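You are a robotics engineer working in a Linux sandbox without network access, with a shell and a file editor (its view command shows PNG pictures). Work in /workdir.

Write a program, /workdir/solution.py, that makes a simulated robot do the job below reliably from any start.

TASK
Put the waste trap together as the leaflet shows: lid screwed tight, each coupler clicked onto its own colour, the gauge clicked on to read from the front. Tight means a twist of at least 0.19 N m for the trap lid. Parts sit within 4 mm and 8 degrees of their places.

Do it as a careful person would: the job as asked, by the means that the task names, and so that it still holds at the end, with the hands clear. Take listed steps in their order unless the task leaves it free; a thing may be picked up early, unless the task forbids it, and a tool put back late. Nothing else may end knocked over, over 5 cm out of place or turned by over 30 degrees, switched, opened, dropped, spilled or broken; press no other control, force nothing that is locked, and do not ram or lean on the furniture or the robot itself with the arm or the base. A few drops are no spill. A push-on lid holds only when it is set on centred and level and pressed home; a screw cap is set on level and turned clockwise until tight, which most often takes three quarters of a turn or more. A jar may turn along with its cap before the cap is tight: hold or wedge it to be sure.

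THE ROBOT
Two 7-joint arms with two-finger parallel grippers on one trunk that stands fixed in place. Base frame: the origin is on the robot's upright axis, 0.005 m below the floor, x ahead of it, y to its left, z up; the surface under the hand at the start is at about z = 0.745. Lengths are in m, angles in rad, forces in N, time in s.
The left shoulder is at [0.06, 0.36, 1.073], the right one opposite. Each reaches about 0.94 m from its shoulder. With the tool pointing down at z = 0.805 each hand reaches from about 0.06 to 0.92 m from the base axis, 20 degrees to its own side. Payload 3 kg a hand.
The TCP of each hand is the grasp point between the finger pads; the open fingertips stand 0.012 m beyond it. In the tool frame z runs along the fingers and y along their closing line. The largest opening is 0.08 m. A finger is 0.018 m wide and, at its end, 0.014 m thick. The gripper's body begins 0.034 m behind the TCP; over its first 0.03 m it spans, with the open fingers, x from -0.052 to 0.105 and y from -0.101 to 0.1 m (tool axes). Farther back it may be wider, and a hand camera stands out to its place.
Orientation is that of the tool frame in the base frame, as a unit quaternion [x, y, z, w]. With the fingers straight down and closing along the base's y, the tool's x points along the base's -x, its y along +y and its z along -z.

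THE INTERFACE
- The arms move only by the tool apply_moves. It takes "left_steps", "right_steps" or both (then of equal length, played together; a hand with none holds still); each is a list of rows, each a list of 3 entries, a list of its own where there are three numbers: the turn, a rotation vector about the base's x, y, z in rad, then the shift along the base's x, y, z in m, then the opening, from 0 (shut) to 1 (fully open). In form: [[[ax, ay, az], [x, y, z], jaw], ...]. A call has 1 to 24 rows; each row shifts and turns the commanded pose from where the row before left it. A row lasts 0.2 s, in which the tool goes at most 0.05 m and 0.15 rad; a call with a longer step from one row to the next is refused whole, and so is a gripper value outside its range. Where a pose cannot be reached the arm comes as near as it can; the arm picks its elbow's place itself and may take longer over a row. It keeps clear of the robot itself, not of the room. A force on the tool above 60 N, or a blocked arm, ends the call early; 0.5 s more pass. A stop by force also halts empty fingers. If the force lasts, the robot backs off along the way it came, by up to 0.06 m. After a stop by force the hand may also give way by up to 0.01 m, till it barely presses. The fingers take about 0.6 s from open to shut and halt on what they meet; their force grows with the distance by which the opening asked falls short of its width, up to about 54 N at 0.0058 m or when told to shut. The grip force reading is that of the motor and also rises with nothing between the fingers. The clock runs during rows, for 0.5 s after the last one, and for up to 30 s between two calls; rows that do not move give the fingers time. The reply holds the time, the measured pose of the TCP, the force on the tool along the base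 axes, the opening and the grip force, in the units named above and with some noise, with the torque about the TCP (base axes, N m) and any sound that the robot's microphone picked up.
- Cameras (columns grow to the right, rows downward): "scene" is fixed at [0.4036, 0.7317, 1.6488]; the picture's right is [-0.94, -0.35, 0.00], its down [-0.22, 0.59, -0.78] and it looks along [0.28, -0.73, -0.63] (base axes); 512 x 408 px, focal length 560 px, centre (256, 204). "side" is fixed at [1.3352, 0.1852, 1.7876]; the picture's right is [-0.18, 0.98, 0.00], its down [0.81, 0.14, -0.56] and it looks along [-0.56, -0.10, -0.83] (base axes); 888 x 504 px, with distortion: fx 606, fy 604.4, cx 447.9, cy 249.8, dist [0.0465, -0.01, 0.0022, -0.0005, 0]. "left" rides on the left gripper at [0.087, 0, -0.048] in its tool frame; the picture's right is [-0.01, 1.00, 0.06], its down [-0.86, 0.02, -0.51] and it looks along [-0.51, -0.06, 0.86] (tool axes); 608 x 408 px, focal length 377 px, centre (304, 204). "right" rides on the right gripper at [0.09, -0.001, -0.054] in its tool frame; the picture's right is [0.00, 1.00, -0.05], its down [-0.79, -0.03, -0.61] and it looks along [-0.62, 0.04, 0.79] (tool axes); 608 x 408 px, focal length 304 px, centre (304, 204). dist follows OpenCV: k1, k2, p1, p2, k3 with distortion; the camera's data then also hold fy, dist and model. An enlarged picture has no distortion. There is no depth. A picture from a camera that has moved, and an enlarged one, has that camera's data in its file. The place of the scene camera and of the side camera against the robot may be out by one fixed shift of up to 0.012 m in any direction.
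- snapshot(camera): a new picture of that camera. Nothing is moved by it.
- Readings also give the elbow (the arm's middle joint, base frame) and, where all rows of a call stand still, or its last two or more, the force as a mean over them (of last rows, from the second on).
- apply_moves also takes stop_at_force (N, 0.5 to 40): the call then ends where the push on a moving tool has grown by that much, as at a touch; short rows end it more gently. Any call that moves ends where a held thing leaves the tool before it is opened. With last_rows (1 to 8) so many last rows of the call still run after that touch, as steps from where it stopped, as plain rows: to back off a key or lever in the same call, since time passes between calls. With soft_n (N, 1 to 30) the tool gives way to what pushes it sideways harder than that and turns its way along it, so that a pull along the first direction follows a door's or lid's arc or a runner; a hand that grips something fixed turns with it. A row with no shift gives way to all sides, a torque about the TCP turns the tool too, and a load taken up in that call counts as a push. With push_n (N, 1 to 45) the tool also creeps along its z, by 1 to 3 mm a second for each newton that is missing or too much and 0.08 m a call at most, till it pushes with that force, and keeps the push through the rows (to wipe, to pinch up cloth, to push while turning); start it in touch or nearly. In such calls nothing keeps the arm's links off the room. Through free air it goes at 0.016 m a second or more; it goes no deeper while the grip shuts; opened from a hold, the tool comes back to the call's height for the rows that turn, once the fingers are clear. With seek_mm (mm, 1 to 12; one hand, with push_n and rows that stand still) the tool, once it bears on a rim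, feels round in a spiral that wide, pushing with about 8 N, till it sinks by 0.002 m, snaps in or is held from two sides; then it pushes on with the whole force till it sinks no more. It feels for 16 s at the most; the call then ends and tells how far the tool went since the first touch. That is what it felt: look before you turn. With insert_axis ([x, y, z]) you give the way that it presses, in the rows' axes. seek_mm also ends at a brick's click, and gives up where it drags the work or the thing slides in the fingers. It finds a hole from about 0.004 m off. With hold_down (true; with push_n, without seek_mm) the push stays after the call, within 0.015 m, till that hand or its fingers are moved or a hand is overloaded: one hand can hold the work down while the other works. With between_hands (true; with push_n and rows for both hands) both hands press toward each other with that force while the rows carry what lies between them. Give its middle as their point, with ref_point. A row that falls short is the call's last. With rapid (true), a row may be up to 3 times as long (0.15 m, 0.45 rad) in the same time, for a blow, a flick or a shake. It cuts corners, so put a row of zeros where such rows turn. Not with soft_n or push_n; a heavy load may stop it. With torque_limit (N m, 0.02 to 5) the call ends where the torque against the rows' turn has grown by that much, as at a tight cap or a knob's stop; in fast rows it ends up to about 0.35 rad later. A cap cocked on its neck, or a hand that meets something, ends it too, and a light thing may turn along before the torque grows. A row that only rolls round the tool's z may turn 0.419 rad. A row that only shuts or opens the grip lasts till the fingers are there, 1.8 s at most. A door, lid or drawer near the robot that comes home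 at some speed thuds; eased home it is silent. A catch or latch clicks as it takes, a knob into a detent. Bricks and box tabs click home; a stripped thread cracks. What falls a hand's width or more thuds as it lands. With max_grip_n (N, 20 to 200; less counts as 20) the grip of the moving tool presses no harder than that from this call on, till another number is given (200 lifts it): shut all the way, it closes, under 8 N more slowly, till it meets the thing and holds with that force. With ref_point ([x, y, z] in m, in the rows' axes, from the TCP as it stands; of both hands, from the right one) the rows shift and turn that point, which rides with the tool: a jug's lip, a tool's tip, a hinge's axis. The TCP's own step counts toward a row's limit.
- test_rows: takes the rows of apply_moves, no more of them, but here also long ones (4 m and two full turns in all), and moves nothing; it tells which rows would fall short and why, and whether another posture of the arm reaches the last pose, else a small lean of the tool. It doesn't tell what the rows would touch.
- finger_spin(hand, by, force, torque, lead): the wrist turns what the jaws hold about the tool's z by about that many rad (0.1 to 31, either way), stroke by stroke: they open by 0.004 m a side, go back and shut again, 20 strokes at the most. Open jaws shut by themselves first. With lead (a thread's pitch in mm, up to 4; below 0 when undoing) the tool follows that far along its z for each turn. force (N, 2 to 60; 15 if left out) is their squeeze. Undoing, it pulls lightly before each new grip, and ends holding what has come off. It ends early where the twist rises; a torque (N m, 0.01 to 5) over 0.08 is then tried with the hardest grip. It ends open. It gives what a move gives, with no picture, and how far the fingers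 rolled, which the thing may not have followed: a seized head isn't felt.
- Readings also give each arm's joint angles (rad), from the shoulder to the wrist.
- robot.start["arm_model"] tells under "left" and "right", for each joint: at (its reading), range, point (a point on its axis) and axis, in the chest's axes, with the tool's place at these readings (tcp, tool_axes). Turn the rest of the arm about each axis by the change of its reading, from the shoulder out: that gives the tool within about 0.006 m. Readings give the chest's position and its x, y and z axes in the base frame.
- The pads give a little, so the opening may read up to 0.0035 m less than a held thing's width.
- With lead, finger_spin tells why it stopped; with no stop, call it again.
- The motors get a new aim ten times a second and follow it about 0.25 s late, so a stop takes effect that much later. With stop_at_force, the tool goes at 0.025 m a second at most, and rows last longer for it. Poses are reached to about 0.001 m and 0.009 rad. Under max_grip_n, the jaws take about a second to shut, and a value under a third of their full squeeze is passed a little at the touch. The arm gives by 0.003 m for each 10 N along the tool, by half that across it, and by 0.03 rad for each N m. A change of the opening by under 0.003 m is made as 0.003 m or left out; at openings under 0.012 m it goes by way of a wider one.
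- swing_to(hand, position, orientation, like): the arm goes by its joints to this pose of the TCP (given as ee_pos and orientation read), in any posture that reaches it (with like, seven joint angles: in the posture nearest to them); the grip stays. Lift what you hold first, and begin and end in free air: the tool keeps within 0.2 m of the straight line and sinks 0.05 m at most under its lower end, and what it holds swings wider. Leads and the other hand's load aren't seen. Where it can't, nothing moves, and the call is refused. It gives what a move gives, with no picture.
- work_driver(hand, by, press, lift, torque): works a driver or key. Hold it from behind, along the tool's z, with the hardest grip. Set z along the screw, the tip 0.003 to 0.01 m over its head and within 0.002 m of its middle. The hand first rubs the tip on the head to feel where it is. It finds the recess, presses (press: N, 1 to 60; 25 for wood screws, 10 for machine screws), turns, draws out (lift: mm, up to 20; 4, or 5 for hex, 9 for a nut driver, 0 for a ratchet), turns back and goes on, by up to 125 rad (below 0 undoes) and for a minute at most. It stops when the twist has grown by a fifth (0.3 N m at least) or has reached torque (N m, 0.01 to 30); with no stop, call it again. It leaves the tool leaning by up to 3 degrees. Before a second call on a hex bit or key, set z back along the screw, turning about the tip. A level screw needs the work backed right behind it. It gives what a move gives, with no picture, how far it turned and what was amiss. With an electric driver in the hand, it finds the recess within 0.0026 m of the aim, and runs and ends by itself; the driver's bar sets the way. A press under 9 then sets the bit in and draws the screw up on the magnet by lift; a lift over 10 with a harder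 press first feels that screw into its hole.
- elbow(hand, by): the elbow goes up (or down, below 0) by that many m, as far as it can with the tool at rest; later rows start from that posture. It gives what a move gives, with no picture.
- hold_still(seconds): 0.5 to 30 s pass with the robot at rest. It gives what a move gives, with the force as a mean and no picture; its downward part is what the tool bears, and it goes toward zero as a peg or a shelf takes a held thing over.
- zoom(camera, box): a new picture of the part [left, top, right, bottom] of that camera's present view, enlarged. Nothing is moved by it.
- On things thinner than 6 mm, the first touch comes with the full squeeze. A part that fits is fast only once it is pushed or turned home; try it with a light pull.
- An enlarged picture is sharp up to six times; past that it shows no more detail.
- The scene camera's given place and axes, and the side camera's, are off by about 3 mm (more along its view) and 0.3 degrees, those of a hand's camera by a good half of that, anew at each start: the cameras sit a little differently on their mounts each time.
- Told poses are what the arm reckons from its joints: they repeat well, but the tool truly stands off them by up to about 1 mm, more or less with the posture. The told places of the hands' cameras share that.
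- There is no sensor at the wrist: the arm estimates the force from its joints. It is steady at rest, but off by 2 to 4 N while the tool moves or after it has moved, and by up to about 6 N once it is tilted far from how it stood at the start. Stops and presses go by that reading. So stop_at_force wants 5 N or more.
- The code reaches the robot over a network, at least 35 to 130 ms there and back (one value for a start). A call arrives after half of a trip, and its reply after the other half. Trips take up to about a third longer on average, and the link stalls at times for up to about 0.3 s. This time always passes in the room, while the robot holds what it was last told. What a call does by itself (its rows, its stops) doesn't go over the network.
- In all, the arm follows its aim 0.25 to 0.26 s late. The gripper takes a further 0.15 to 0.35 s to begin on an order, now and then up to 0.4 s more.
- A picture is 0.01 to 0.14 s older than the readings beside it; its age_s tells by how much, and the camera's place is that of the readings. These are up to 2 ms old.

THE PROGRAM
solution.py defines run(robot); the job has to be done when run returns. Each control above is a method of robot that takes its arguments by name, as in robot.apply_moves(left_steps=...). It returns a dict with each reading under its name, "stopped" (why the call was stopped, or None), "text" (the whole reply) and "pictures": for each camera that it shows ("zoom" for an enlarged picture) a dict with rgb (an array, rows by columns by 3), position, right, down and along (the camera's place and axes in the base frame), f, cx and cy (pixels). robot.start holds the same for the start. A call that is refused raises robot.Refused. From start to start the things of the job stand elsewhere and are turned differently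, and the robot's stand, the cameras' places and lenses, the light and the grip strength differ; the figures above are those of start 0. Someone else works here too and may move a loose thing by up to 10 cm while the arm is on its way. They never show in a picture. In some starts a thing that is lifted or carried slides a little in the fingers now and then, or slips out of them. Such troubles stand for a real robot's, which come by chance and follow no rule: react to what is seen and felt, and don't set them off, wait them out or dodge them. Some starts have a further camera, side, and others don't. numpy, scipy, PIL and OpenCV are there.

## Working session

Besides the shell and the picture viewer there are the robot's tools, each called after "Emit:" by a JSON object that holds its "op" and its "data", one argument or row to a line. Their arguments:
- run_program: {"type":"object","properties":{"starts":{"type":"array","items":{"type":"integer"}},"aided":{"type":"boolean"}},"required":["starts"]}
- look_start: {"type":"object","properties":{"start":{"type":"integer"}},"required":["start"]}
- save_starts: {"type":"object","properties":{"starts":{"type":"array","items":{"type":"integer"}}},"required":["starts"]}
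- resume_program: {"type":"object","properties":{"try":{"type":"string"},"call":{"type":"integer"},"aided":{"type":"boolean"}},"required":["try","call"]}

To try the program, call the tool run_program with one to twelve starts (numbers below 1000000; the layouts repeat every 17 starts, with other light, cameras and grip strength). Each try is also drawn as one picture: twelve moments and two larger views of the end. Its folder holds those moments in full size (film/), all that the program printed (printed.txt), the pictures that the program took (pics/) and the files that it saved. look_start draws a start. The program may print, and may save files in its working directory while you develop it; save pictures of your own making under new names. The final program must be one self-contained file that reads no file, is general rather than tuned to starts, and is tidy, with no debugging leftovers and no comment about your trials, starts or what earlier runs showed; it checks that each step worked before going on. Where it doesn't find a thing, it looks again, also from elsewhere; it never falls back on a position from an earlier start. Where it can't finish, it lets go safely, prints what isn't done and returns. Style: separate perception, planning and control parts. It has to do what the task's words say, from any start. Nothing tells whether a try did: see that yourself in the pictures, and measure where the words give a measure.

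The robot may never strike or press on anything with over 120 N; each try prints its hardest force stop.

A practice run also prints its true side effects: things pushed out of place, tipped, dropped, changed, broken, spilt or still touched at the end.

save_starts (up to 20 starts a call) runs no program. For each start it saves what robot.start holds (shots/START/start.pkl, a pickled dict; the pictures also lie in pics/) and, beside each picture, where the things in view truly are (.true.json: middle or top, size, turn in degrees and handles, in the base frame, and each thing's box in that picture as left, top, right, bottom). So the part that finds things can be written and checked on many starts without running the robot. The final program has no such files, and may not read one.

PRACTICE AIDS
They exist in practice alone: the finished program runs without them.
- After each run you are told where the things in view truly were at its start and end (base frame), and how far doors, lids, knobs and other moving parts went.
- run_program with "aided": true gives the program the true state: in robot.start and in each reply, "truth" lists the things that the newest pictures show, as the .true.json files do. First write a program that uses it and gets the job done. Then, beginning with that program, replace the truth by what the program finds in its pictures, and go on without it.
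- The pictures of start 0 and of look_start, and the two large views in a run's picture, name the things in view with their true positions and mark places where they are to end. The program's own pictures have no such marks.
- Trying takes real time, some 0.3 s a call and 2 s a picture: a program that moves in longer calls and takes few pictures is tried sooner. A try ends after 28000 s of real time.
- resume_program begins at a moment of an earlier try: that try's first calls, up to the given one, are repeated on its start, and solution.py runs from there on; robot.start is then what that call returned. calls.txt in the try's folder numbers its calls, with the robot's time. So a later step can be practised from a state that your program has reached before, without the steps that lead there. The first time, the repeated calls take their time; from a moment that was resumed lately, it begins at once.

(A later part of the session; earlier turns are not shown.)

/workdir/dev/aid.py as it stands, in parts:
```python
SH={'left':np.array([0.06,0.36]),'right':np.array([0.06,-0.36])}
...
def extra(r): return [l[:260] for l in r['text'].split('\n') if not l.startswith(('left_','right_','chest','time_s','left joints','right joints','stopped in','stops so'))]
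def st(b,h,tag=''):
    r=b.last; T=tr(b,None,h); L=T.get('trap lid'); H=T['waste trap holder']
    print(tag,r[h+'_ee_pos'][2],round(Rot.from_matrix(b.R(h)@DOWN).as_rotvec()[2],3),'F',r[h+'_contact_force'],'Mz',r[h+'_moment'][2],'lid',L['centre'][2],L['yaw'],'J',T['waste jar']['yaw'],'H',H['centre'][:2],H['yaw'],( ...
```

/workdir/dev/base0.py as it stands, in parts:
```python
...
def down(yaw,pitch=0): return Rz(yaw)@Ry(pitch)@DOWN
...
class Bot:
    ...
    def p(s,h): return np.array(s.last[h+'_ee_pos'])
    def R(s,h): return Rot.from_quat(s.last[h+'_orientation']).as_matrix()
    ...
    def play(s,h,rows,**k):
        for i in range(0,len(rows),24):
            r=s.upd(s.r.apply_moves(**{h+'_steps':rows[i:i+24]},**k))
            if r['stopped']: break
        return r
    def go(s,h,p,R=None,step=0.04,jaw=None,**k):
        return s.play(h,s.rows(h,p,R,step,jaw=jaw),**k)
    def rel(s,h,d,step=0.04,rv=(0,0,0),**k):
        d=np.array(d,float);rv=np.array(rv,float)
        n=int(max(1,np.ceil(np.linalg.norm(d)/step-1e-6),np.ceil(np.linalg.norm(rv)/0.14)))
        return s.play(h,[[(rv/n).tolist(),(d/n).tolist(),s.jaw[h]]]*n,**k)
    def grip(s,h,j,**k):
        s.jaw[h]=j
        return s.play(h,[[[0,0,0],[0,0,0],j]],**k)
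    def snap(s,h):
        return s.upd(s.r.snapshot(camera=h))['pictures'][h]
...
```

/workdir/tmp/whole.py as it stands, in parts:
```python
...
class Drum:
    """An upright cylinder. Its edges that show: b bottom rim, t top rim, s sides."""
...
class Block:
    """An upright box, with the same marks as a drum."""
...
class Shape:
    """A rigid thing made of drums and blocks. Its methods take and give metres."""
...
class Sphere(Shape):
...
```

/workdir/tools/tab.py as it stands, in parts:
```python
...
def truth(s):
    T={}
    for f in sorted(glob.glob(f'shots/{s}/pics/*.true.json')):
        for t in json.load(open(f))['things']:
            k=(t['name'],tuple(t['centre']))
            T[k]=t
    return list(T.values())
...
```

View /workdir/tmp/a.png

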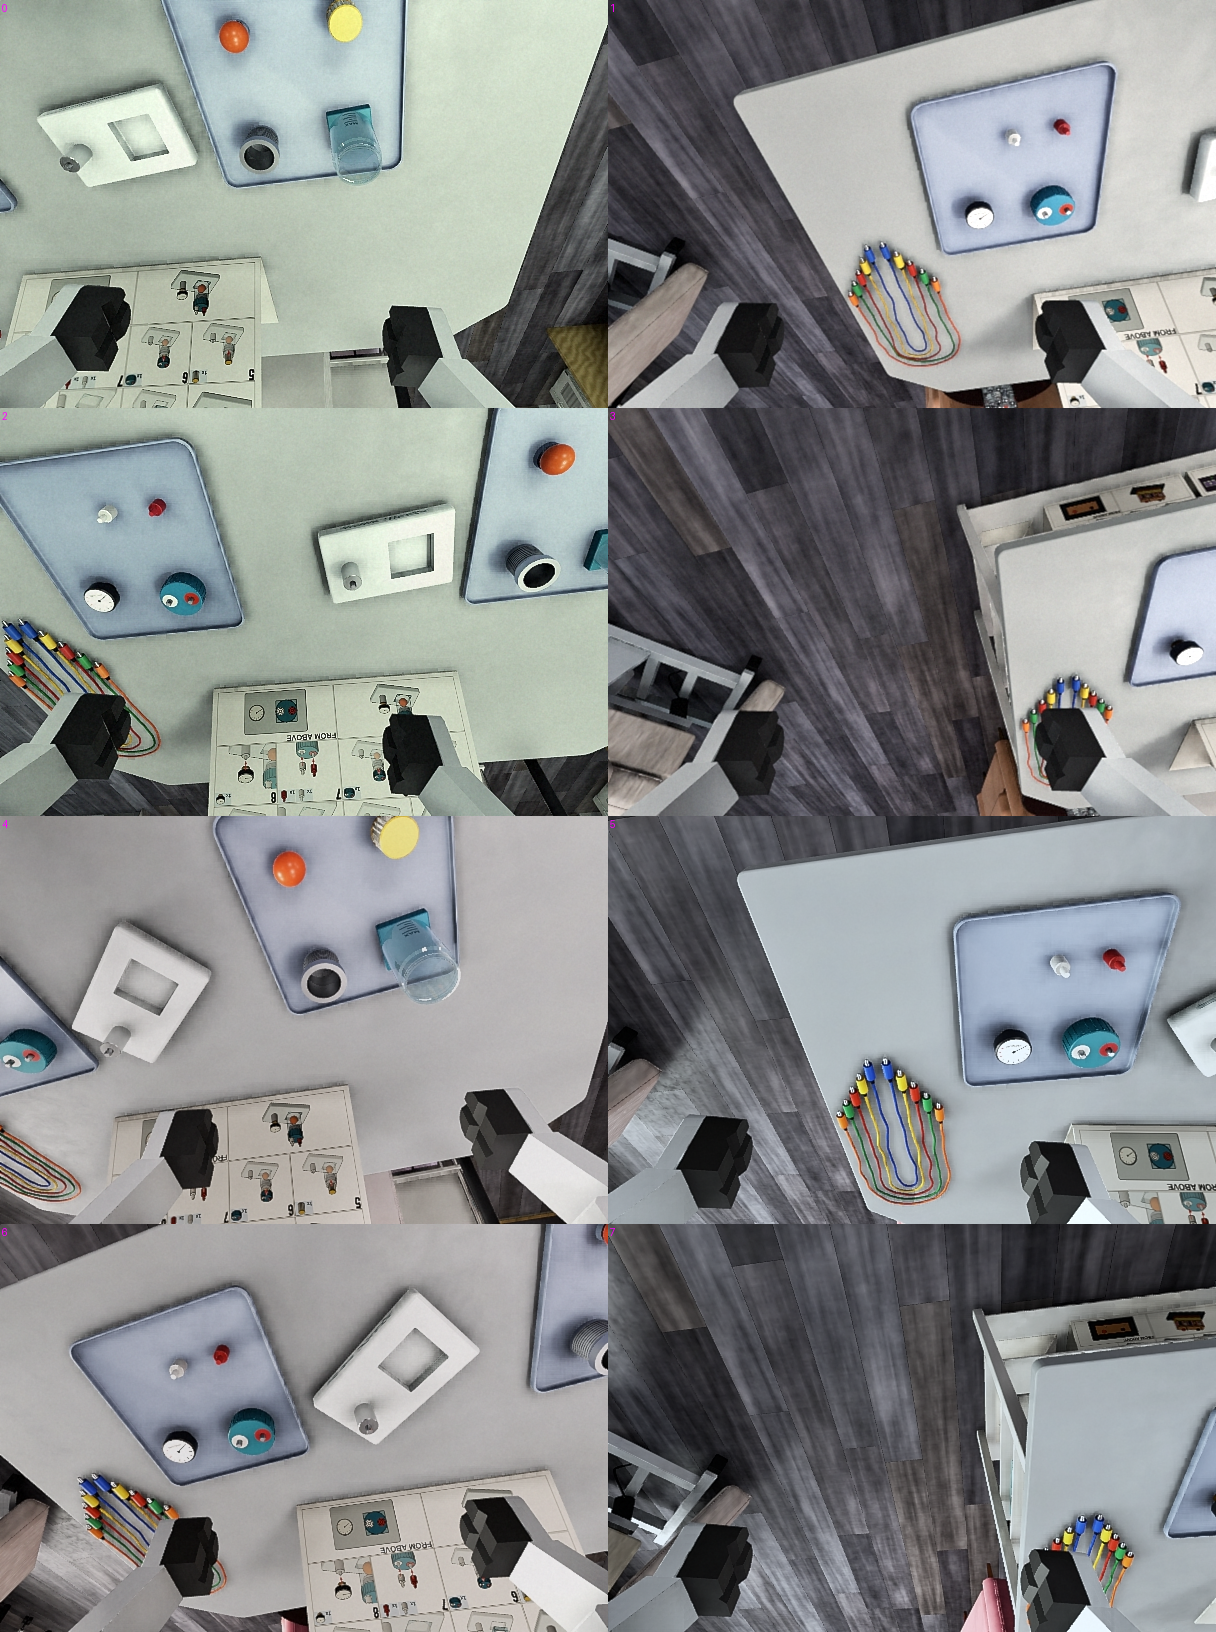

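```bash
cd /workdir; cat > dev/p2b_dims.py <<'E'
POCKET_X, POCKET_FLOOR, HOLDER_TOP = -29.9, 11.8, 26.0
POST_X, POST_TOP = 52.0, 60.0
LID_TOP, PORT_X = 27.0, 16.0


def stem(x, z):
    return [Drum(3.9, z - 1, z + 6.5, "s", x=x), Drum(2.8, z, z + 9.0, "t", x=x)]


def post(x):
    return [Drum(11.8, HOLDER_TOP, POST_TOP - 0.7, x=x),
            Drum(11.2, HOLDER_TOP, POST_TOP, "t", x=x, top_colour="pale"), *stem(x, POST_TOP)]


SHAPES = {
    "holder": Shape([
        Block(84.4, 54.4, 1.0, HOLDER_TOP - 1.5, top_colour="pale"),
        Block(28.85, 28.85, 20.0, HOLDER_TOP, "t", x=POCKET_X),
        *post(POST_X)], spacing=4.0, headings=24),
    "jar": Shape([
        Block(27.5, 27.5, 0.5, 13.7, top_colour="teal", side_colour="teal"),
        Drum(27.6, 14.0, 80.0, "s", opaque=False),
        Drum(25.2, 80.0, 100.0, "t", opaque=False),
        Drum(23.1, 80.0, 100.0, "t", opaque=False)], spacing=4.0, headings=24),
    "ball": Sphere(15.8, "orange"),
    "basket": Shape([
        Drum(21.4, 0.7, 40.0, "bs"),
        Drum(24.95, 40.0, 50.0),
        Drum(18.85, 45.0, 50.0, "t", top_colour="dark")]),
    "filter": Shape([
        Drum(16.6, 0.7, 3.0, "b"),
        Drum(16.5, 3.0, 42.0, "s"),
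        Drum(16.7, 42.0, 43.7, "bt"),
        Drum(15.6, 43.0, 45.0, "t", top_colour="yellow")], spacing=2.5),
    "lid": Shape([
        Drum(29.4, 0.0, LID_TOP - 1.1, side_colour="teal"),
        Drum(28.4, 20.0, LID_TOP, "t", top_colour="teal"),
        Drum(10.5, 20.0, LID_TOP + 0.15, "t", x=-PORT_X, top_colour="red"),
        Drum(10.5, 20.0, LID_TOP + 0.15, "t", x=PORT_X, top_colour="pale"),
        *stem(-PORT_X, LID_TOP), *stem(PORT_X, LID_TOP)], headings=12),
    **{f"{name} coupler": Shape([
        Drum(7.95, 0.4, 17.6, side_colour=colour),
        Drum(7.2, 17.0, 18.7, "t", top_colour=colour),
        Drum(3.5, 18.7, 28.0, ""),
        Drum(2.8, 28.0, 31.0, "t", top_colour=colour)], spacing=1.5)
       for name, colour in (("red", "red"), ("white", "pale"))},
    "gauge": Shape([
        Drum(10.7, 0.5, 14.0, "bs"),
        Drum(21.45, 15.2, 29.2, side_colour="dark"),
        Drum(19.15, 28.0, 31.0, "t", top_colour="pale")], spacing=2.5),
}


E
sed -n 88,100p runs/006_start15/calls.txt | cut -c1-200
cat dev/base0.py dev/aid.py > solution.py; cat >> solution.py <<'E'
def run(robot):
    b=Bot(robot); h='left'; b.jaw[h]=0
    st(b,h,'start')
    o=np.r_[b.p(h)[:2]-SH[h],0]; o/=np.linalg.norm(o)
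    ax=(-0.23*o+[0,0,-1]).tolist()
    z=[[[0,0,0],[0,0,0],0]]
    for i in range(12):
        try:
            r=b.play(h,[[[0,0,-0.067],[0,0,0],0]]*22,push_n=14,insert_axis=ax,torque_limit=0.3); st(b,h,'turn%d %s'%(i,b.p(h)[:2]))
        except robot.Refused as e: print(e); return
        stop=r['stopped']
        if stop or i==0:
            b.play(h,z); st(b,h,' rest')
        if stop:
            for k in range(3):
                r=b.play(h,z*3+[[[0,0,-0.01],[0,0,0],0]]*3+z*2,push_n=14,insert_axis=ax); st(b,h,' more')
        b.grip(h,0.95); st(b,h,' open %s'%b.p(h)[:2])
        if stop: break
        b.rel(h,[0,0,0],rv=[0,0,0.067*22]); b.grip(h,0)
    P=b.p(h)+[0,0,0.05]; R=b.R(h)
    for k in range(8):
        b.go(h,P,R); print(np.round((b.p(h)-P)*1000,1),np.round(Rot.from_matrix(b.R(h)@R.T).as_rotvec()*1000,1),b.last[h+'_contact_force'])
    for k in range(4):
        b.rel(h,[0,0,-0.004]); print(np.round((b.p(h)-P)*1000,1),np.round(Rot.from_matrix(b.R(h)@R.T).as_rotvec()*1000,1),b.last[h+'_contact_force'])
E
```

```text
88 96.7 s apply_moves
89 98.8 s apply_moves
90 100.0 s apply_moves
91 100.8 s apply_moves
92 100.8 s snapshot
93 103.7 s apply_moves
94 103.7 s snapshot
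95 103.8 s snapshot
```

Emit:
{"op": "resume_program", "data": {
  "try": "006_start15",
  "call": 95,
  "aided": true
}}

```text
start 15: the program ran to its end; ended at 172 s after 51 calls; force stops 0; side effects: the hand isn't clear of trap basket; picture: runs/016_start15/film.png
truly, at the start (base frame, m): waste trap holder middle [0.748, 0.267, 0.772], turned -43.0 degrees; waste jar middle [0.704, 0.597, 0.791], turned -75.0 degrees; float ball middle [0.599, 0.47, 0.761], turned -78.0 degrees; strainer basket middle [0.725, 0.496, 0.766], turned -78.0 degrees; pleated filter middle [0.578, 0.571, 0.764], turned -78.0 degrees; trap lid middle [0.811, 0.057, 0.759], turned -78.0 degrees; hose coupler middle [0.688, 0.041, 0.757], turned -78.0 degrees; hose coupler middle [0.699, -0.014, 0.757], turned -78.0 degrees; vacuum gauge middle [0.816, -0.042, 0.757], turned -78.0 degrees; jar tray middle [0.652, 0.534, 0.743], turned -78.0 degrees; fittings tray middle [0.762, -0.001, 0.743], turned -78.0 degrees
truly, at the end (base frame, m): waste trap holder middle [0.748, 0.267, 0.772], turned -43.0 degrees; waste jar middle [0.726, 0.288, 0.799], turned -43.0 degrees; float ball middle [0.72, 0.291, 0.778], turned -99.0 degrees; strainer basket middle [0.726, 0.289, 0.834], turned -104.0 degrees; trap lid middle [0.726, 0.288, 0.859], turned -152.0 degrees; hose coupler middle [0.688, 0.041, 0.757], turned -78.0 degrees; hose coupler middle [0.699, -0.014, 0.757], turned -78.0 degrees; vacuum gauge middle [0.816, -0.042, 0.757], turned -78.0 degrees; jar tray middle [0.652, 0.534, 0.743], turned -78.0 degrees; waste trap leaflet middle [1.031, 0.358, 0.87], turned -87.0 degrees; fittings tray middle [0.762, -0.001, 0.743], turned -78.0 degrees
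start 0.8666 0.696 F [0.4, 1.8, 0.5] Mz 0.03 lid 0.866 -17.0 J -43.0 H [0.748, 0.267] -43.0  ['taken']
turn0 [0.7249 0.2877] 0.8594 -0.774 F [0.4, 1.6, 11.9] Mz -0.05 lid 0.859 -101.0 J -44.0 H [0.748, 0.267] -43.0  []
 rest 0.8594 -0.774 F [-0.4, 1.5, 12.1] Mz -0.01 lid 0.859 -101.0 J -44.0 H [0.748, 0.267] -43.0  []
 open [0.7248 0.2878] 0.8594 -0.774 F [-0.9, 1.2, -2.9] Mz 0.01 lid 0.859 -101.0 J -44.0 H [0.748, 0.267] -43.0  []
turn1 [0.7236 0.2887] 0.8492 -0.778 F [3.0, 0.9, 12.5] Mz -0.03 lid 0.858 175.0 J -44.0 H [0.748, 0.267] -43.0  []
 open [0.7237 0.2887] 0.8492 -0.778 F [-0.3, 0.6, -2.2] Mz 0.04 lid 0.858 175.0 J -43.0 H [0.748, 0.267] -43.0  []
turn2 [0.722  0.2907] 0.8431 -0.771 F [0.9, 5.0, 14.3] Mz -0.08 lid 0.858 155.0 J -44.0 H [0.748, 0.267] -43.0  []
 open [0.7215 0.2906] 0.8432 -0.769 F [-0.5, 1.0, -2.3] Mz -0.13 lid 0.858 155.0 J -44.0 H [0.748, 0.267] -43.0  []
turn3 [0.722  0.2899] 0.8432 -0.769 F [0.8, 2.9, 14.1] Mz -0.14 lid 0.858 150.0 J -45.0 H [0.748, 0.267] -43.0  []
 open [0.7219 0.2901] 0.8433 -0.769 F [-0.5, 0.7, -2.4] Mz -0.22 lid 0.858 150.0 J -45.0 H [0.748, 0.267] -43.0  []
turn4 [0.721  0.2861] 0.8437 0.483 F [-0.4, -0.1, -0.6] Mz -0.02 lid 0.859 -147.0 J -43.0 H [0.748, 0.267] -43.0 stopped in row 4 (left hand): the torque grew by the amount asked; the commanded []
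 rest 0.8437 0.483 F [-0.5, -0.2, -0.7] Mz -0.03 lid 0.859 -147.0 J -43.0 H [0.748, 0.267] -43.0  []
 more 0.8435 0.452 F [-2.7, 0.3, 15.3] Mz -0.19 lid 0.859 -149.0 J -43.0 H [0.748, 0.267] -43.0  []
 more 0.8435 0.419 F [-1.6, 1.5, 15.8] Mz -0.06 lid 0.859 -150.0 J -43.0 H [0.748, 0.267] -43.0  []
 more 0.8435 0.391 F [-0.5, 2.0, 14.2] Mz 0.08 lid 0.859 -152.0 J -43.0 H [0.748, 0.267] -43.0  []
 open [0.7209 0.2864] 0.8436 0.391 F [-0.5, 1.2, -0.3] Mz 0.02 lid 0.859 -152.0 J -43.0 H [0.748, 0.267] -43.0  []
[-1.7 -0.1 -9.5] [0. 0. 0.] [-0.4, 1.1, -3.3]
[-0.2  0.   0.4] [0. 0. 0.] [0.7, 0.1, -2.6]
[-0.2  0.  -0.4] [0. 0. 0.] [0.8, 0.4, -2.7]
[0.4 0.4 0.1] [0. 0. 0.] [1.1, 0.8, -3.4]
[0.4 0.1 0.2] [0. 0. 0.] [1.2, 0.7, -3.2]
[-0.7 -0.3  0.1] [0. 0. 0.] [1.4, 0.7, -3.1]
[ 0.3  0.1 -1. ] [0. 0. 0.] [1.3, 0.8, -2.1]
[0.5 0.1 0.5] [0. 0. 0.] [0.8, 0.8, -2.2]
[ 0.5  0.2 -3.3] [0. 0. 0.] [0.8, 0.5, -1.2]
[-0.2  0.  -7.6] [0. 0. 0.] [0.2, 1.4, -1.3]
[  0.   -0.3 -11.7] [0. 0. 0.] [-0.5, 0.9, -1.9]
[  0.1   0.  -15. ] [0. 0. 0.] [0.0, 0.3, -0.1]
```

```bash
cd /workdir; cat dev/base0.py dev/aid.py > solution.py; cat >> solution.py <<'E'
def run(robot):
    b=Bot(robot); h='left'; b.jaw[h]=0
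    def show(tag): print(tag,np.round((b.p(h)-P)*1000,1),np.round(Rot.from_matrix(b.R(h)@R.T).as_rotvec()*1000,1),b.last[h+'_contact_force'],b.last[h+'_moment'][2],b.last['stopped'] or '')
    P=b.p(h); R=b.R(h)
    b.rel(h,[0,0,-0.02],step=0.002,stop_at_force=8); show('touch')
    print(b.last['text'])
    b.rel(h,[0,0,0]); show('rest')
    b.grip(h,0.95); show('open')
    b.rel(h,[0,0,0]); show('rest')
    b.rel(h,[0,0,0.05]); show('up50')
    P=b.p(h)
    E=[]
    for k in range(12):
        b.rel(h,[0,0,0.01]); E.append(b.p(h)-P-[0,0,0.01]); b.rel(h,[0,0,-0.01]); E.append(b.p(h)-P)
    E=np.array(E)*1000; print(np.round(E.T,1),E.std(0))
    b.rel(h,[0,0,0.05]); b.rel(h,[0,0.45,0]); show('far'); print(extra(b.last))
    b.rel(h,[0,0.2,0]); show('far'); print(extra(b.last))
    b.rel(h,[0,-0.65,0]); show('back')
E
```

```text
(no output)
```

Emit:
{"op": "resume_program", "data": {
  "try": "006_start15",
  "call": 95
}}

```text
start 15: the program ran to its end; ended at 137 s after 33 calls; force stops 0; side effects: none; picture: runs/017_start15/film.png
truly, at the start (base frame, m): waste trap holder middle [0.748, 0.267, 0.772], turned -43.0 degrees; waste jar middle [0.704, 0.597, 0.791], turned -75.0 degrees; float ball middle [0.599, 0.47, 0.761], turned -78.0 degrees; strainer basket middle [0.725, 0.496, 0.766], turned -78.0 degrees; pleated filter middle [0.578, 0.571, 0.764], turned -78.0 degrees; trap lid middle [0.811, 0.057, 0.759], turned -78.0 degrees; hose coupler middle [0.688, 0.041, 0.757], turned -78.0 degrees; hose coupler middle [0.699, -0.014, 0.757], turned -78.0 degrees; vacuum gauge middle [0.816, -0.042, 0.757], turned -78.0 degrees; jar tray middle [0.652, 0.534, 0.743], turned -78.0 degrees; fittings tray middle [0.762,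 -0.001, 0.743], turned -78.0 degrees
truly, at the end (base frame, m): waste trap holder middle [0.748, 0.267, 0.772], turned -43.0 degrees; waste jar middle [0.726, 0.288, 0.799], turned -43.0 degrees; float ball middle [0.727, 0.288, 0.779], turned -97.0 degrees; strainer basket middle [0.726, 0.288, 0.834], turned -105.0 degrees; trap lid middle [0.726, 0.288, 0.86], turned -16.0 degrees; hose coupler middle [0.688, 0.041, 0.757], turned -78.0 degrees; hose coupler middle [0.699, -0.014, 0.757], turned -78.0 degrees; vacuum gauge middle [0.816, -0.042, 0.757], turned -78.0 degrees; fittings tray middle [0.762, -0.001, 0.743], turned -78.0 degrees; waste trap leaflet middle [1.031, 0.358, 0.87], turned -87.0 degrees; jar tray middle [0.652, 0.534, 0.743], turned -78.0 degrees
touch [-0.1 -0.1  0. ] [0. 0. 0.] [-1.0, 1.8, -0.3] 0.11 stopped in row 4 (left hand): the force on the tool changed by as much as was asked; the commanded pose now lies on the row's line, as far along as the tool got
time_s: 105.2
left_ee_pos: [0.7263, 0.2882, 0.8666]
left_orientation: [-0.341, 0.938, 0.019, 0.058]
left_contact_force: [-1.0, 1.8, -0.3]
left_moment: [-0.36, -0.1, 0.11]
left_width: 0.0584
left_gripper_force: 66.2
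left_joint angles: [0.253, 0.592, -0.145, 1.808, -0.01, 0.661, 0.841]
left_elbow: [0.2989, 0.3099, 1.2901]
right_ee_pos: [0.45, -0.3495, 1.0498]
right_orientation: [0.0, 1.0, 0.001, 0.0]
right_contact_force: [-2.7, -1.4, -1.8]
right_moment: [0.01, -0.39, 0.0]
right_width: 0.08
right_gripper_force: 0.0
right_joint angles: [0.208, -0.466, -0.175, 2.594, -0.091, 1.011, 0.099]
right_elbow: [-0.005, -0.3882, 1.3919]
left joints allow a turn about the tool's z of: [5.061, -1.745]
chest position: [-0.0001, 0.0, 1.0731]
chest axes: [[1.0, 0.0, 0.0], [0.0, 1.0, 0.0], [0.0, 0.0, 1.0]]
stopped in row 4 (left hand): the force on the tool changed by as much as was asked; the commanded pose now lies on the row's line, as far along as the tool got
rest [ 0.  -0.1  0. ] [0. 0. 0.] [-0.9, 1.7, -0.5] 0.1 
open [ 0.  -0.1 -0.1] [0. 0. 0.] [-0.6, 1.6, -0.8] 0.1 
rest [ 0.  -0.1  0. ] [0. 0. 0.] [-0.6, 1.6, -0.9] 0.1 
up50 [ 0.1 -0.7 49.2] [-0.7  1.9  0. ] [-0.7, 1.7, -3.6] 0.08 
[[-0.1  0.  -0.4 -0.4 -0.5 -0.3 -0.6 -0.1 -0.8 -0.3 -0.7 -0.7 -0.5 -0.3
  -0.5 -0.4 -0.7 -0.4 -0.7 -0.8 -0.9 -0.6 -0.6 -0.5]
 [ 0.3  0.2 -0.1  0.3  0.2  0.   0.1  0.   0.   0.2  0.2 -0.1  0.1  0.
   0.   0.  -0.1 -0.2  0.  -0.2 -0.3 -0.2 -0.2 -0.4]
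 [ 0.   1.1  0.1  1.   0.2  1.   1.   1.1  1.   1.   0.2  0.9  0.8  0.7
   1.2  1.3  0.   0.5  0.3  0.8  1.1  0.9  0.8  1.1]] [0.22897719 0.18238391 0.39684082]
far [-3.000e-01  4.498e+02  5.110e+01] [-2.5  1.3 -2.6] [0.4, -0.9, -1.2] 0.07 
[]
far [ -1.1 561.7  51.1] [1.2 2.6 0.2] [-1.2, 0.5, -3.0] 0.17 
['left hand out of reach, approached as far as the arm can: row 3 (row 3: the arm is stretched; short by 0.008 m and 0.0 rad)']
back [ -1.1 -87.4  51.2] [4.9 3.9 0.4] [-0.6, 2.1, -2.2] 0.01
```

```bash
cd /workdir; cat dev/base0.py > solution.py; cat >> solution.py <<'E'
def run(robot):
    b=Bot(robot); D=[]
    for yl,yr in ((0.48,-0.16),(0.16,-0.48)):
        for h,y in (('right',yr),('left',yl)) if yr<-0.3 else (('left',yl),('right',yr)):
            b.go(h,[0.6,y,1.08],down(0,0.22))
        for h in('left','right'):
            c=b.snap(h); D.append(dict(tag='over',hand=h,pic=c,w=b.last[h+'_width'],p=b.p(h),R=b.R(h)))
    T={}
    for n,l in b.truth.items():
        for t in l:
            if n=='hose coupler': T[(n,round(t['centre'][1],2))]=t
            else: T[n]=t
    pickle.dump((D,T),open('data.pkl','wb'))
E
```

```text
(no output)
```

Emit:
{"op": "run_program", "data": {
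  "starts": [0,1,2,3,4,5,6,7,8,11,12,13],
  "aided": true
}}

```text
start 0: the program ran to its end; ended at 10 s after 8 calls; force stops 0; side effects: none; picture: runs/018_start0/film.png
truly, at the start (base frame, m): waste trap holder middle [0.792, -0.277, 0.779], turned -84.0 degrees; waste jar middle [0.906, 0.067, 0.798], turned -102.0 degrees; float ball middle [0.761, -0.005, 0.769], turned -105.0 degrees; strainer basket middle [0.878, -0.037, 0.774], turned -105.0 degrees; pleated filter middle [0.789, 0.099, 0.771], turned -105.0 degrees; trap lid middle [0.766, -0.467, 0.767], turned -105.0 degrees; hose coupler middle [0.656, -0.428, 0.764], turned -105.0 degrees; hose coupler middle [0.641, -0.486, 0.764], turned -105.0 degrees; vacuum gauge middle [0.726, -0.564, 0.764], turned -105.0 degrees; fittings tray middle [0.699, -0.501, 0.751], turned -105.0 degrees
truly, at the end (base frame, m): waste trap holder middle [0.792, -0.277, 0.779], turned -84.0 degrees; waste jar middle [0.906, 0.067, 0.798], turned -102.0 degrees; float ball middle [0.761, -0.005, 0.769], turned -105.0 degrees; strainer basket middle [0.878, -0.037, 0.774], turned -105.0 degrees; pleated filter middle [0.789, 0.099, 0.771], turned -105.0 degrees; trap lid middle [0.766, -0.467, 0.767], turned -105.0 degrees; hose coupler middle [0.656, -0.428, 0.764], turned -105.0 degrees; hose coupler middle [0.641, -0.486, 0.764], turned -105.0 degrees; vacuum gauge middle [0.726, -0.564, 0.764], turned -105.0 degrees; fittings tray middle [0.699, -0.501, 0.751], turned -105.0 degrees; jar tray middle [0.834, 0.031, 0.751], turned -105.0 degrees; blue plug middle [0.725, -0.735, 0.751], turned 68.0 degrees; yellow plug middle [0.753, -0.726, 0.751], turned 69.0 degrees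; red plug middle [0.781, -0.717, 0.751], turned -90.0 degrees; blue plug middle [0.718, -0.76, 0.751], turned 67.0 degrees; green plug middle [0.81, -0.707, 0.751], turned -100.0 degrees

start 1: the program ran to its end; ended at 11 s after 8 calls; force stops 0; side effects: none; picture: runs/018_start1/film.png
truly, at the start (base frame, m): waste trap holder middle [0.815, -0.242, 0.765], turned -106.0 degrees; waste jar middle [0.9, 0.086, 0.784], turned -101.0 degrees; float ball middle [0.756, 0.009, 0.755], turned -104.0 degrees; strainer basket middle [0.873, -0.02, 0.76], turned -104.0 degrees; pleated filter middle [0.782, 0.115, 0.757], turned -104.0 degrees; trap lid middle [0.773, -0.417, 0.753], turned -104.0 degrees; hose coupler middle [0.662, -0.38, 0.751], turned -104.0 degrees; hose coupler middle [0.648, -0.438, 0.751], turned -104.0 degrees; vacuum gauge middle [0.735, -0.515, 0.751], turned -104.0 degrees
truly, at the end (base frame, m): waste trap holder middle [0.815, -0.242, 0.765], turned -106.0 degrees; waste jar middle [0.9, 0.086, 0.784], turned -101.0 degrees; float ball middle [0.756, 0.009, 0.755], turned -104.0 degrees; strainer basket middle [0.873, -0.02, 0.76], turned -104.0 degrees; pleated filter middle [0.782, 0.115, 0.757], turned -104.0 degrees; trap lid middle [0.773, -0.417, 0.753], turned -104.0 degrees; hose coupler middle [0.662, -0.38, 0.751], turned -104.0 degrees; hose coupler middle [0.648, -0.438, 0.751], turned -104.0 degrees; vacuum gauge middle [0.735, -0.515, 0.751], turned -104.0 degrees; fittings tray middle [0.707, -0.452, 0.737], turned -104.0 degrees; blue plug middle [0.727, -0.694, 0.738], turned 69.0 degrees; yellow plug middle [0.756, -0.684, 0.738], turned 70.0 degrees; jar tray middle [0.828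, 0.047, 0.737], turned -104.0 degrees; blue plug middle [0.721, -0.719, 0.738], turned 68.0 degrees; red plug middle [0.784, -0.675, 0.738], turned -91.0 degrees; green plug middle [0.812, -0.666, 0.738], turned -100.0 degrees

start 2: the program ran to its end; ended at 10 s after 8 calls; force stops 0; side effects: none; picture: runs/018_start2/film.png
truly, at the start (base frame, m): waste trap holder middle [0.777, 0.228, 0.768], turned -87.0 degrees; waste jar middle [0.768, 0.51, 0.787], turned -79.0 degrees; float ball middle [0.655, 0.388, 0.758], turned -82.0 degrees; strainer basket middle [0.783, 0.406, 0.763], turned -82.0 degrees; pleated filter middle [0.64, 0.492, 0.76], turned -82.0 degrees; trap lid middle [0.84, -0.018, 0.756], turned -82.0 degrees; hose coupler middle [0.716, -0.025, 0.754], turned -82.0 degrees; hose coupler middle [0.723, -0.081, 0.754], turned -82.0 degrees; vacuum gauge middle [0.839, -0.119, 0.754], turned -82.0 degrees; jar tray middle [0.712, 0.449, 0.741], turned -82.0 degrees; fittings tray middle [0.787, -0.073, 0.741], turned -82.0 degrees
truly, at the end (base frame, m): waste trap holder middle [0.777, 0.228, 0.768], turned -87.0 degrees; waste jar middle [0.768, 0.51, 0.787], turned -79.0 degrees; float ball middle [0.655, 0.388, 0.758], turned -82.0 degrees; strainer basket middle [0.783, 0.406, 0.763], turned -82.0 degrees; pleated filter middle [0.64, 0.492, 0.76], turned -82.0 degrees; trap lid middle [0.84, -0.018, 0.756], turned -82.0 degrees; hose coupler middle [0.716, -0.025, 0.754], turned -82.0 degrees; hose coupler middle [0.723, -0.081, 0.754], turned -82.0 degrees; vacuum gauge middle [0.839, -0.119, 0.754], turned -82.0 degrees

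start 3: the program ran to its end; ended at 10 s after 8 calls; force stops 0; side effects: none; picture: runs/018_start3/film.png
truly, at the start (base frame, m): waste trap holder middle [0.789, -0.141, 0.767], turned -96.0 degrees; waste jar middle [0.863, 0.126, 0.785], turned -100.0 degrees; float ball middle [0.718, 0.05, 0.756], turned -103.0 degrees; strainer basket middle [0.84, 0.022, 0.761], turned -103.0 degrees; pleated filter middle [0.741, 0.153, 0.759], turned -103.0 degrees; trap lid middle [0.742, -0.399, 0.755], turned -115.0 degrees; hose coupler middle [0.637, -0.339, 0.752], turned -115.0 degrees; hose coupler middle [0.612, -0.391, 0.752], turned -115.0 degrees; vacuum gauge middle [0.685, -0.485, 0.752], turned -115.0 degrees; fittings tray middle [0.669, -0.418, 0.74], turned -115.0 degrees; blue plug middle [0.703, -0.672, 0.741], turned 74.0 degrees; yellow plug middle [0.731, -0.661, 0.741], turned 75.0 degrees; red plug middle [0.759, -0.652, 0.741], turned -94.0 degrees; green plug middle [0.787, -0.642, 0.741], turned -100.0 degrees; blue plug middle [0.697, -0.697, 0.741], turned 72.0 degrees; orange plug middle [0.815, -0.631, 0.741], turned 75.0 degrees
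truly, at the end (base frame, m): waste trap holder middle [0.789, -0.141, 0.767], turned -96.0 degrees; waste jar middle [0.863, 0.126, 0.785], turned -100.0 degrees; float ball middle [0.718, 0.05, 0.756], turned -103.0 degrees; strainer basket middle [0.84, 0.022, 0.761], turned -103.0 degrees; pleated filter middle [0.741, 0.153, 0.759], turned -103.0 degrees; trap lid middle [0.742, -0.399, 0.755], turned -115.0 degrees; hose coupler middle [0.637, -0.339, 0.752], turned -115.0 degrees; hose coupler middle [0.612, -0.391, 0.752], turned -115.0 degrees; vacuum gauge middle [0.685, -0.485, 0.752], turned -115.0 degrees; fittings tray middle [0.669, -0.418, 0.74], turned -115.0 degrees; jar tray middle [0.791, 0.088, 0.74], turned -103.0 degrees; blue plug middle [0.703, -0.672, 0.741], turned 74.0 degrees; yellow plug middle [0.731, -0.661, 0.741], turned 75.0 degrees; red plug middle [0.759, -0.652, 0.741], turned -94.0 degrees; blue plug middle [0.697, -0.697, 0.741], turned 72.0 degrees; green plug middle [0.787, -0.642, 0.741], turned -100.0 degrees

start 4: the program ran to its end; ended at 9 s after 8 calls; force stops 0; side effects: none; picture: runs/018_start4/film.png
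truly, at the start (base frame, m): waste trap holder middle [0.784, 0.148, 0.77], turned -46.0 degrees; waste jar middle [0.744, 0.45, 0.789], turned -78.0 degrees; float ball middle [0.634, 0.328, 0.759], turned -81.0 degrees; strainer basket middle [0.76, 0.347, 0.764], turned -81.0 degrees; pleated filter middle [0.618, 0.431, 0.761], turned -81.0 degrees; trap lid middle [0.817, -0.091, 0.757], turned -81.0 degrees; hose coupler middle [0.695, -0.101, 0.754], turned -81.0 degrees; hose coupler middle [0.704, -0.157, 0.754], turned -81.0 degrees; vacuum gauge middle [0.819, -0.192, 0.754], turned -81.0 degrees; jar tray middle [0.689, 0.389, 0.741], turned -81.0 degrees; fittings tray middle [0.767, -0.147, 0.741], turned -81.0 degrees
truly, at the end (base frame, m): waste trap holder middle [0.784, 0.148, 0.77], turned -46.0 degrees; waste jar middle [0.744, 0.45, 0.789], turned -78.0 degrees; float ball middle [0.634, 0.328, 0.759], turned -81.0 degrees; strainer basket middle [0.76, 0.347, 0.764], turned -81.0 degrees; pleated filter middle [0.618, 0.431, 0.761], turned -81.0 degrees; trap lid middle [0.817, -0.091, 0.757], turned -81.0 degrees; hose coupler middle [0.695, -0.101, 0.754], turned -81.0 degrees; hose coupler middle [0.704, -0.157, 0.754], turned -81.0 degrees; vacuum gauge middle [0.819, -0.192, 0.754], turned -81.0 degrees; jar tray middle [0.689, 0.389, 0.741], turned -81.0 degrees

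start 5: the program ran to its end; ended at 8 s after 8 calls; force stops 0; side effects: none; picture: runs/018_start5/film.png
truly, at the start (base frame, m): waste trap holder middle [0.804, 0.064, 0.768], turned -90.0 degrees; waste jar middle [0.793, 0.35, 0.788], turned -85.0 degrees; float ball middle [0.673, 0.239, 0.755], turned -88.0 degrees; strainer basket middle [0.796, 0.244, 0.761], turned -88.0 degrees; pleated filter middle [0.669, 0.346, 0.758], turned -88.0 degrees; trap lid middle [0.8, -0.199, 0.754], turned -90.0 degrees; hose coupler middle [0.681, -0.19, 0.751], turned -90.0 degrees; hose coupler middle [0.681, -0.248, 0.751], turned -90.0 degrees; vacuum gauge middle [0.786, -0.301, 0.751], turned -90.0 degrees; fittings tray middle [0.743, -0.248, 0.736], turned -90.0 degrees; jar tray middle [0.733, 0.295, 0.736], turned -88.0 degrees
truly, at the end (base frame, m): waste trap holder middle [0.804, 0.064, 0.768], turned -90.0 degrees; waste jar middle [0.793, 0.35, 0.788], turned -85.0 degrees; float ball middle [0.673, 0.239, 0.755], turned -88.0 degrees; strainer basket middle [0.796, 0.244, 0.761], turned -88.0 degrees; pleated filter middle [0.669, 0.346, 0.758], turned -88.0 degrees; trap lid middle [0.8, -0.199, 0.754], turned -90.0 degrees; hose coupler middle [0.681, -0.19, 0.751], turned -90.0 degrees; hose coupler middle [0.681, -0.248, 0.751], turned -90.0 degrees; vacuum gauge middle [0.786, -0.301, 0.751], turned -90.0 degrees; jar tray middle [0.733, 0.295, 0.736], turned -88.0 degrees; blue plug middle [0.84, -0.462, 0.737], turned 86.0 degrees; blue plug middle [0.841, -0.488, 0.737], turned 85.0 degrees; yellow plug middle [0.865, -0.445, 0.737], turned 87.0 degrees; yellow plug middle [0.867, -0.503, 0.737], turned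 -58.0 degrees; fittings tray middle [0.743, -0.248, 0.736], turned -90.0 degrees

start 6: the program ran to its end; ended at 12 s after 8 calls; force stops 0; side effects: none; picture: runs/018_start6/film.png
truly, at the start (base frame, m): waste trap holder middle [0.763, 0.157, 0.777], turned -86.0 degrees; waste jar middle [0.73, 0.476, 0.797], turned -76.0 degrees; float ball middle [0.624, 0.35, 0.764], turned -79.0 degrees; strainer basket middle [0.749, 0.374, 0.77], turned -79.0 degrees; pleated filter middle [0.604, 0.452, 0.768], turned -79.0 degrees; trap lid middle [0.814, -0.043, 0.763], turned -79.0 degrees; hose coupler middle [0.691, -0.056, 0.76], turned -79.0 degrees; hose coupler middle [0.701, -0.112, 0.76], turned -79.0 degrees; vacuum gauge middle [0.817, -0.143, 0.76], turned -79.0 degrees; jar tray middle [0.677, 0.413, 0.746], turned -79.0 degrees
truly, at the end (base frame, m): waste trap holder middle [0.763, 0.157, 0.777], turned -86.0 degrees; waste jar middle [0.73, 0.476, 0.797], turned -76.0 degrees; float ball middle [0.624, 0.35, 0.764], turned -79.0 degrees; strainer basket middle [0.749, 0.374, 0.77], turned -79.0 degrees; pleated filter middle [0.604, 0.452, 0.768], turned -79.0 degrees; trap lid middle [0.814, -0.043, 0.763], turned -79.0 degrees; hose coupler middle [0.691, -0.056, 0.76], turned -79.0 degrees; hose coupler middle [0.701, -0.112, 0.76], turned -79.0 degrees; vacuum gauge middle [0.817, -0.143, 0.76], turned -79.0 degrees; jar tray middle [0.677, 0.413, 0.746], turned -79.0 degrees

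start 7: the program ran to its end; ended at 10 s after 8 calls; force stops 0; side effects: none; picture: runs/018_start7/film.png
truly, at the start (base frame, m): waste trap holder middle [0.812, 0.143, 0.772], turned -86.0 degrees; waste jar middle [0.809, 0.484, 0.793], turned -84.0 degrees; float ball middle [0.695, 0.373, 0.76], turned -87.0 degrees; strainer basket middle [0.815, 0.38, 0.766], turned -87.0 degrees; pleated filter middle [0.689, 0.478, 0.763], turned -87.0 degrees; trap lid middle [0.836, -0.06, 0.758], turned -87.0 degrees; hose coupler middle [0.719, -0.057, 0.756], turned -87.0 degrees; hose coupler middle [0.722, -0.114, 0.756], turned -87.0 degrees; vacuum gauge middle [0.827, -0.16, 0.756], turned -87.0 degrees; fittings tray middle [0.782, -0.11, 0.741], turned -87.0 degrees
truly, at the end (base frame, m): waste trap holder middle [0.812, 0.143, 0.772], turned -86.0 degrees; waste jar middle [0.809, 0.484, 0.793], turned -84.0 degrees; float ball middle [0.695, 0.373, 0.76], turned -87.0 degrees; strainer basket middle [0.815, 0.38, 0.766], turned -87.0 degrees; pleated filter middle [0.689, 0.478, 0.763], turned -87.0 degrees; trap lid middle [0.836, -0.06, 0.758], turned -87.0 degrees; hose coupler middle [0.719, -0.057, 0.756], turned -87.0 degrees; hose coupler middle [0.722, -0.114, 0.756], turned -87.0 degrees; vacuum gauge middle [0.827, -0.16, 0.756], turned -87.0 degrees

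start 8: the program ran to its end; ended at 9 s after 8 calls; force stops 0; side effects: none; picture: runs/018_start8/film.png
truly, at the start (base frame, m): waste trap holder middle [0.8, 0.153, 0.777], turned -82.0 degrees; waste jar middle [0.743, 0.481, 0.796], turned -77.0 degrees; float ball middle [0.637, 0.358, 0.768], turned -80.0 degrees; strainer basket middle [0.761, 0.38, 0.772], turned -80.0 degrees; pleated filter middle [0.62, 0.459, 0.77], turned -80.0 degrees; trap lid middle [0.823, -0.059, 0.766], turned -79.0 degrees; hose coupler middle [0.703, -0.074, 0.763], turned -79.0 degrees; hose coupler middle [0.713, -0.128, 0.763], turned -79.0 degrees; vacuum gauge middle [0.827, -0.158, 0.763], turned -79.0 degrees; fittings tray middle [0.775, -0.116, 0.75], turned -79.0 degrees; jar tray middle [0.69, 0.419, 0.75], turned -80.0 degrees
truly, at the end (base frame, m): waste trap holder middle [0.8, 0.153, 0.777], turned -82.0 degrees; waste jar middle [0.743, 0.481, 0.796], turned -77.0 degrees; float ball middle [0.637, 0.358, 0.768], turned -80.0 degrees; strainer basket middle [0.761, 0.38, 0.772], turned -80.0 degrees; pleated filter middle [0.62, 0.459, 0.77], turned -80.0 degrees; trap lid middle [0.823, -0.059, 0.766], turned -79.0 degrees; hose coupler middle [0.703, -0.074, 0.763], turned -79.0 degrees; hose coupler middle [0.713, -0.128, 0.763], turned -79.0 degrees; vacuum gauge middle [0.827, -0.158, 0.763], turned -79.0 degrees; jar tray middle [0.69, 0.419, 0.75], turned -80.0 degrees

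start 11: the program ran to its end; ended at 11 s after 8 calls; force stops 0; side effects: none; picture: runs/018_start11/film.png
truly, at the start (base frame, m): waste trap holder middle [0.805, -0.005, 0.776], turned -111.0 degrees; waste jar middle [0.817, 0.28, 0.796], turned -84.0 degrees; float ball middle [0.699, 0.173, 0.765], turned -87.0 degrees; strainer basket middle [0.822, 0.179, 0.77], turned -87.0 degrees; pleated filter middle [0.694, 0.275, 0.768], turned -87.0 degrees; trap lid middle [0.839, -0.264, 0.763], turned -87.0 degrees; hose coupler middle [0.72, -0.26, 0.761], turned -87.0 degrees; hose coupler middle [0.723, -0.316, 0.761], turned -87.0 degrees; vacuum gauge middle [0.829, -0.361, 0.761], turned -87.0 degrees; jar tray middle [0.758, 0.227, 0.747], turned -87.0 degrees
truly, at the end (base frame, m): waste trap holder middle [0.805, -0.005, 0.776], turned -111.0 degrees; waste jar middle [0.817, 0.28, 0.796], turned -84.0 degrees; float ball middle [0.699, 0.173, 0.765], turned -87.0 degrees; strainer basket middle [0.822, 0.179, 0.77], turned -87.0 degrees; pleated filter middle [0.694, 0.275, 0.768], turned -87.0 degrees; trap lid middle [0.839, -0.264, 0.763], turned -87.0 degrees; hose coupler middle [0.72, -0.26, 0.761], turned -87.0 degrees; hose coupler middle [0.723, -0.316, 0.761], turned -87.0 degrees; vacuum gauge middle [0.829, -0.361, 0.761], turned -87.0 degrees; jar tray middle [0.758, 0.227, 0.747], turned -87.0 degrees; fittings tray middle [0.784, -0.313, 0.747], turned -87.0 degrees; blue plug middle [0.876, -0.528, 0.748], turned 89.0 degrees; blue plug middle [0.877, -0.554, 0.748], turned 88.0 degrees; yellow plug middle [0.9, -0.511, 0.748], turned 90.0 degrees

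start 12: the program ran to its end; ended at 11 s after 8 calls; force stops 0; side effects: none; picture: runs/018_start12/film.png
truly, at the start (base frame, m): waste trap holder middle [0.831, -0.145, 0.779], turned -76.0 degrees; waste jar middle [0.912, 0.148, 0.798], turned -99.0 degrees; float ball middle [0.769, 0.074, 0.768], turned -102.0 degrees; strainer basket middle [0.89, 0.048, 0.773], turned -102.0 degrees; pleated filter middle [0.791, 0.174, 0.771], turned -102.0 degrees; trap lid middle [0.797, -0.364, 0.766], turned -103.0 degrees; hose coupler middle [0.684, -0.328, 0.764], turned -103.0 degrees; hose coupler middle [0.671, -0.382, 0.764], turned -103.0 degrees; vacuum gauge middle [0.761, -0.456, 0.764], turned -103.0 degrees; fittings tray middle [0.731, -0.396, 0.751], turned -103.0 degrees; jar tray middle [0.84, 0.111, 0.751], turned -102.0 degrees
truly, at the end (base frame, m): waste trap holder middle [0.831, -0.145, 0.779], turned -76.0 degrees; waste jar middle [0.912, 0.148, 0.798], turned -99.0 degrees; float ball middle [0.769, 0.074, 0.768], turned -102.0 degrees; strainer basket middle [0.89, 0.048, 0.773], turned -102.0 degrees; pleated filter middle [0.791, 0.174, 0.771], turned -102.0 degrees; trap lid middle [0.797, -0.364, 0.766], turned -103.0 degrees; hose coupler middle [0.684, -0.328, 0.764], turned -103.0 degrees; hose coupler middle [0.671, -0.382, 0.764], turned -103.0 degrees; vacuum gauge middle [0.761, -0.456, 0.764], turned -103.0 degrees; fittings tray middle [0.731, -0.396, 0.751], turned -103.0 degrees; blue plug middle [0.762, -0.649, 0.751], turned 70.0 degrees; yellow plug middle [0.79, -0.639, 0.751], turned 72.0 degrees; blue plug middle [0.756, -0.675, 0.751], turned 70.0 degrees; jar tray middle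 [0.84, 0.111, 0.751], turned -102.0 degrees; red plug middle [0.818, -0.629, 0.751], turned -87.0 degrees; yellow plug middle [0.777, -0.696, 0.751], turned -78.0 degrees

start 13: the program ran to its end; ended at 8 s after 8 calls; force stops 0; side effects: none; picture: runs/018_start13/film.png
truly, at the start (base frame, m): waste trap holder middle [0.821, -0.006, 0.779], turned -80.0 degrees; waste jar middle [0.813, 0.342, 0.8], turned -86.0 degrees; float ball middle [0.69, 0.234, 0.767], turned -89.0 degrees; strainer basket middle [0.816, 0.238, 0.773], turned -89.0 degrees; pleated filter middle [0.688, 0.338, 0.77], turned -89.0 degrees; trap lid middle [0.829, -0.201, 0.766], turned -92.0 degrees; hose coupler middle [0.708, -0.187, 0.763], turned -92.0 degrees; hose coupler middle [0.706, -0.243, 0.763], turned -92.0 degrees; vacuum gauge middle [0.81, -0.3, 0.763], turned -92.0 degrees; jar tray middle [0.752, 0.288, 0.748], turned -89.0 degrees; fittings tray middle [0.769, -0.246, 0.748], turned -92.0 degrees; blue plug middle [0.852, -0.47, 0.749], turned 88.0 degrees
truly, at the end (base frame, m): waste trap holder middle [0.821, -0.006, 0.779], turned -80.0 degrees; waste jar middle [0.813, 0.342, 0.8], turned -86.0 degrees; float ball middle [0.69, 0.234, 0.767], turned -89.0 degrees; strainer basket middle [0.816, 0.238, 0.773], turned -89.0 degrees; pleated filter middle [0.688, 0.338, 0.77], turned -89.0 degrees; trap lid middle [0.829, -0.201, 0.766], turned -92.0 degrees; hose coupler middle [0.708, -0.187, 0.763], turned -92.0 degrees; hose coupler middle [0.706, -0.243, 0.763], turned -92.0 degrees; vacuum gauge middle [0.81, -0.3, 0.763], turned -92.0 degrees; jar tray middle [0.752, 0.288, 0.748], turned -89.0 degrees; blue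 plug middle [0.852, -0.47, 0.749], turned 88.0 degrees; blue plug middle [0.853, -0.496, 0.749], turned 86.0 degrees; yellow plug middle [0.877, -0.453, 0.749], turned 89.0 degrees; yellow plug middle [0.878, -0.511, 0.749], turned -68.0 degrees; fittings tray middle [0.769, -0.246, 0.748], turned -92.0 degrees; red plug middle [0.902, -0.437, 0.749], turned -80.0 degrees
```

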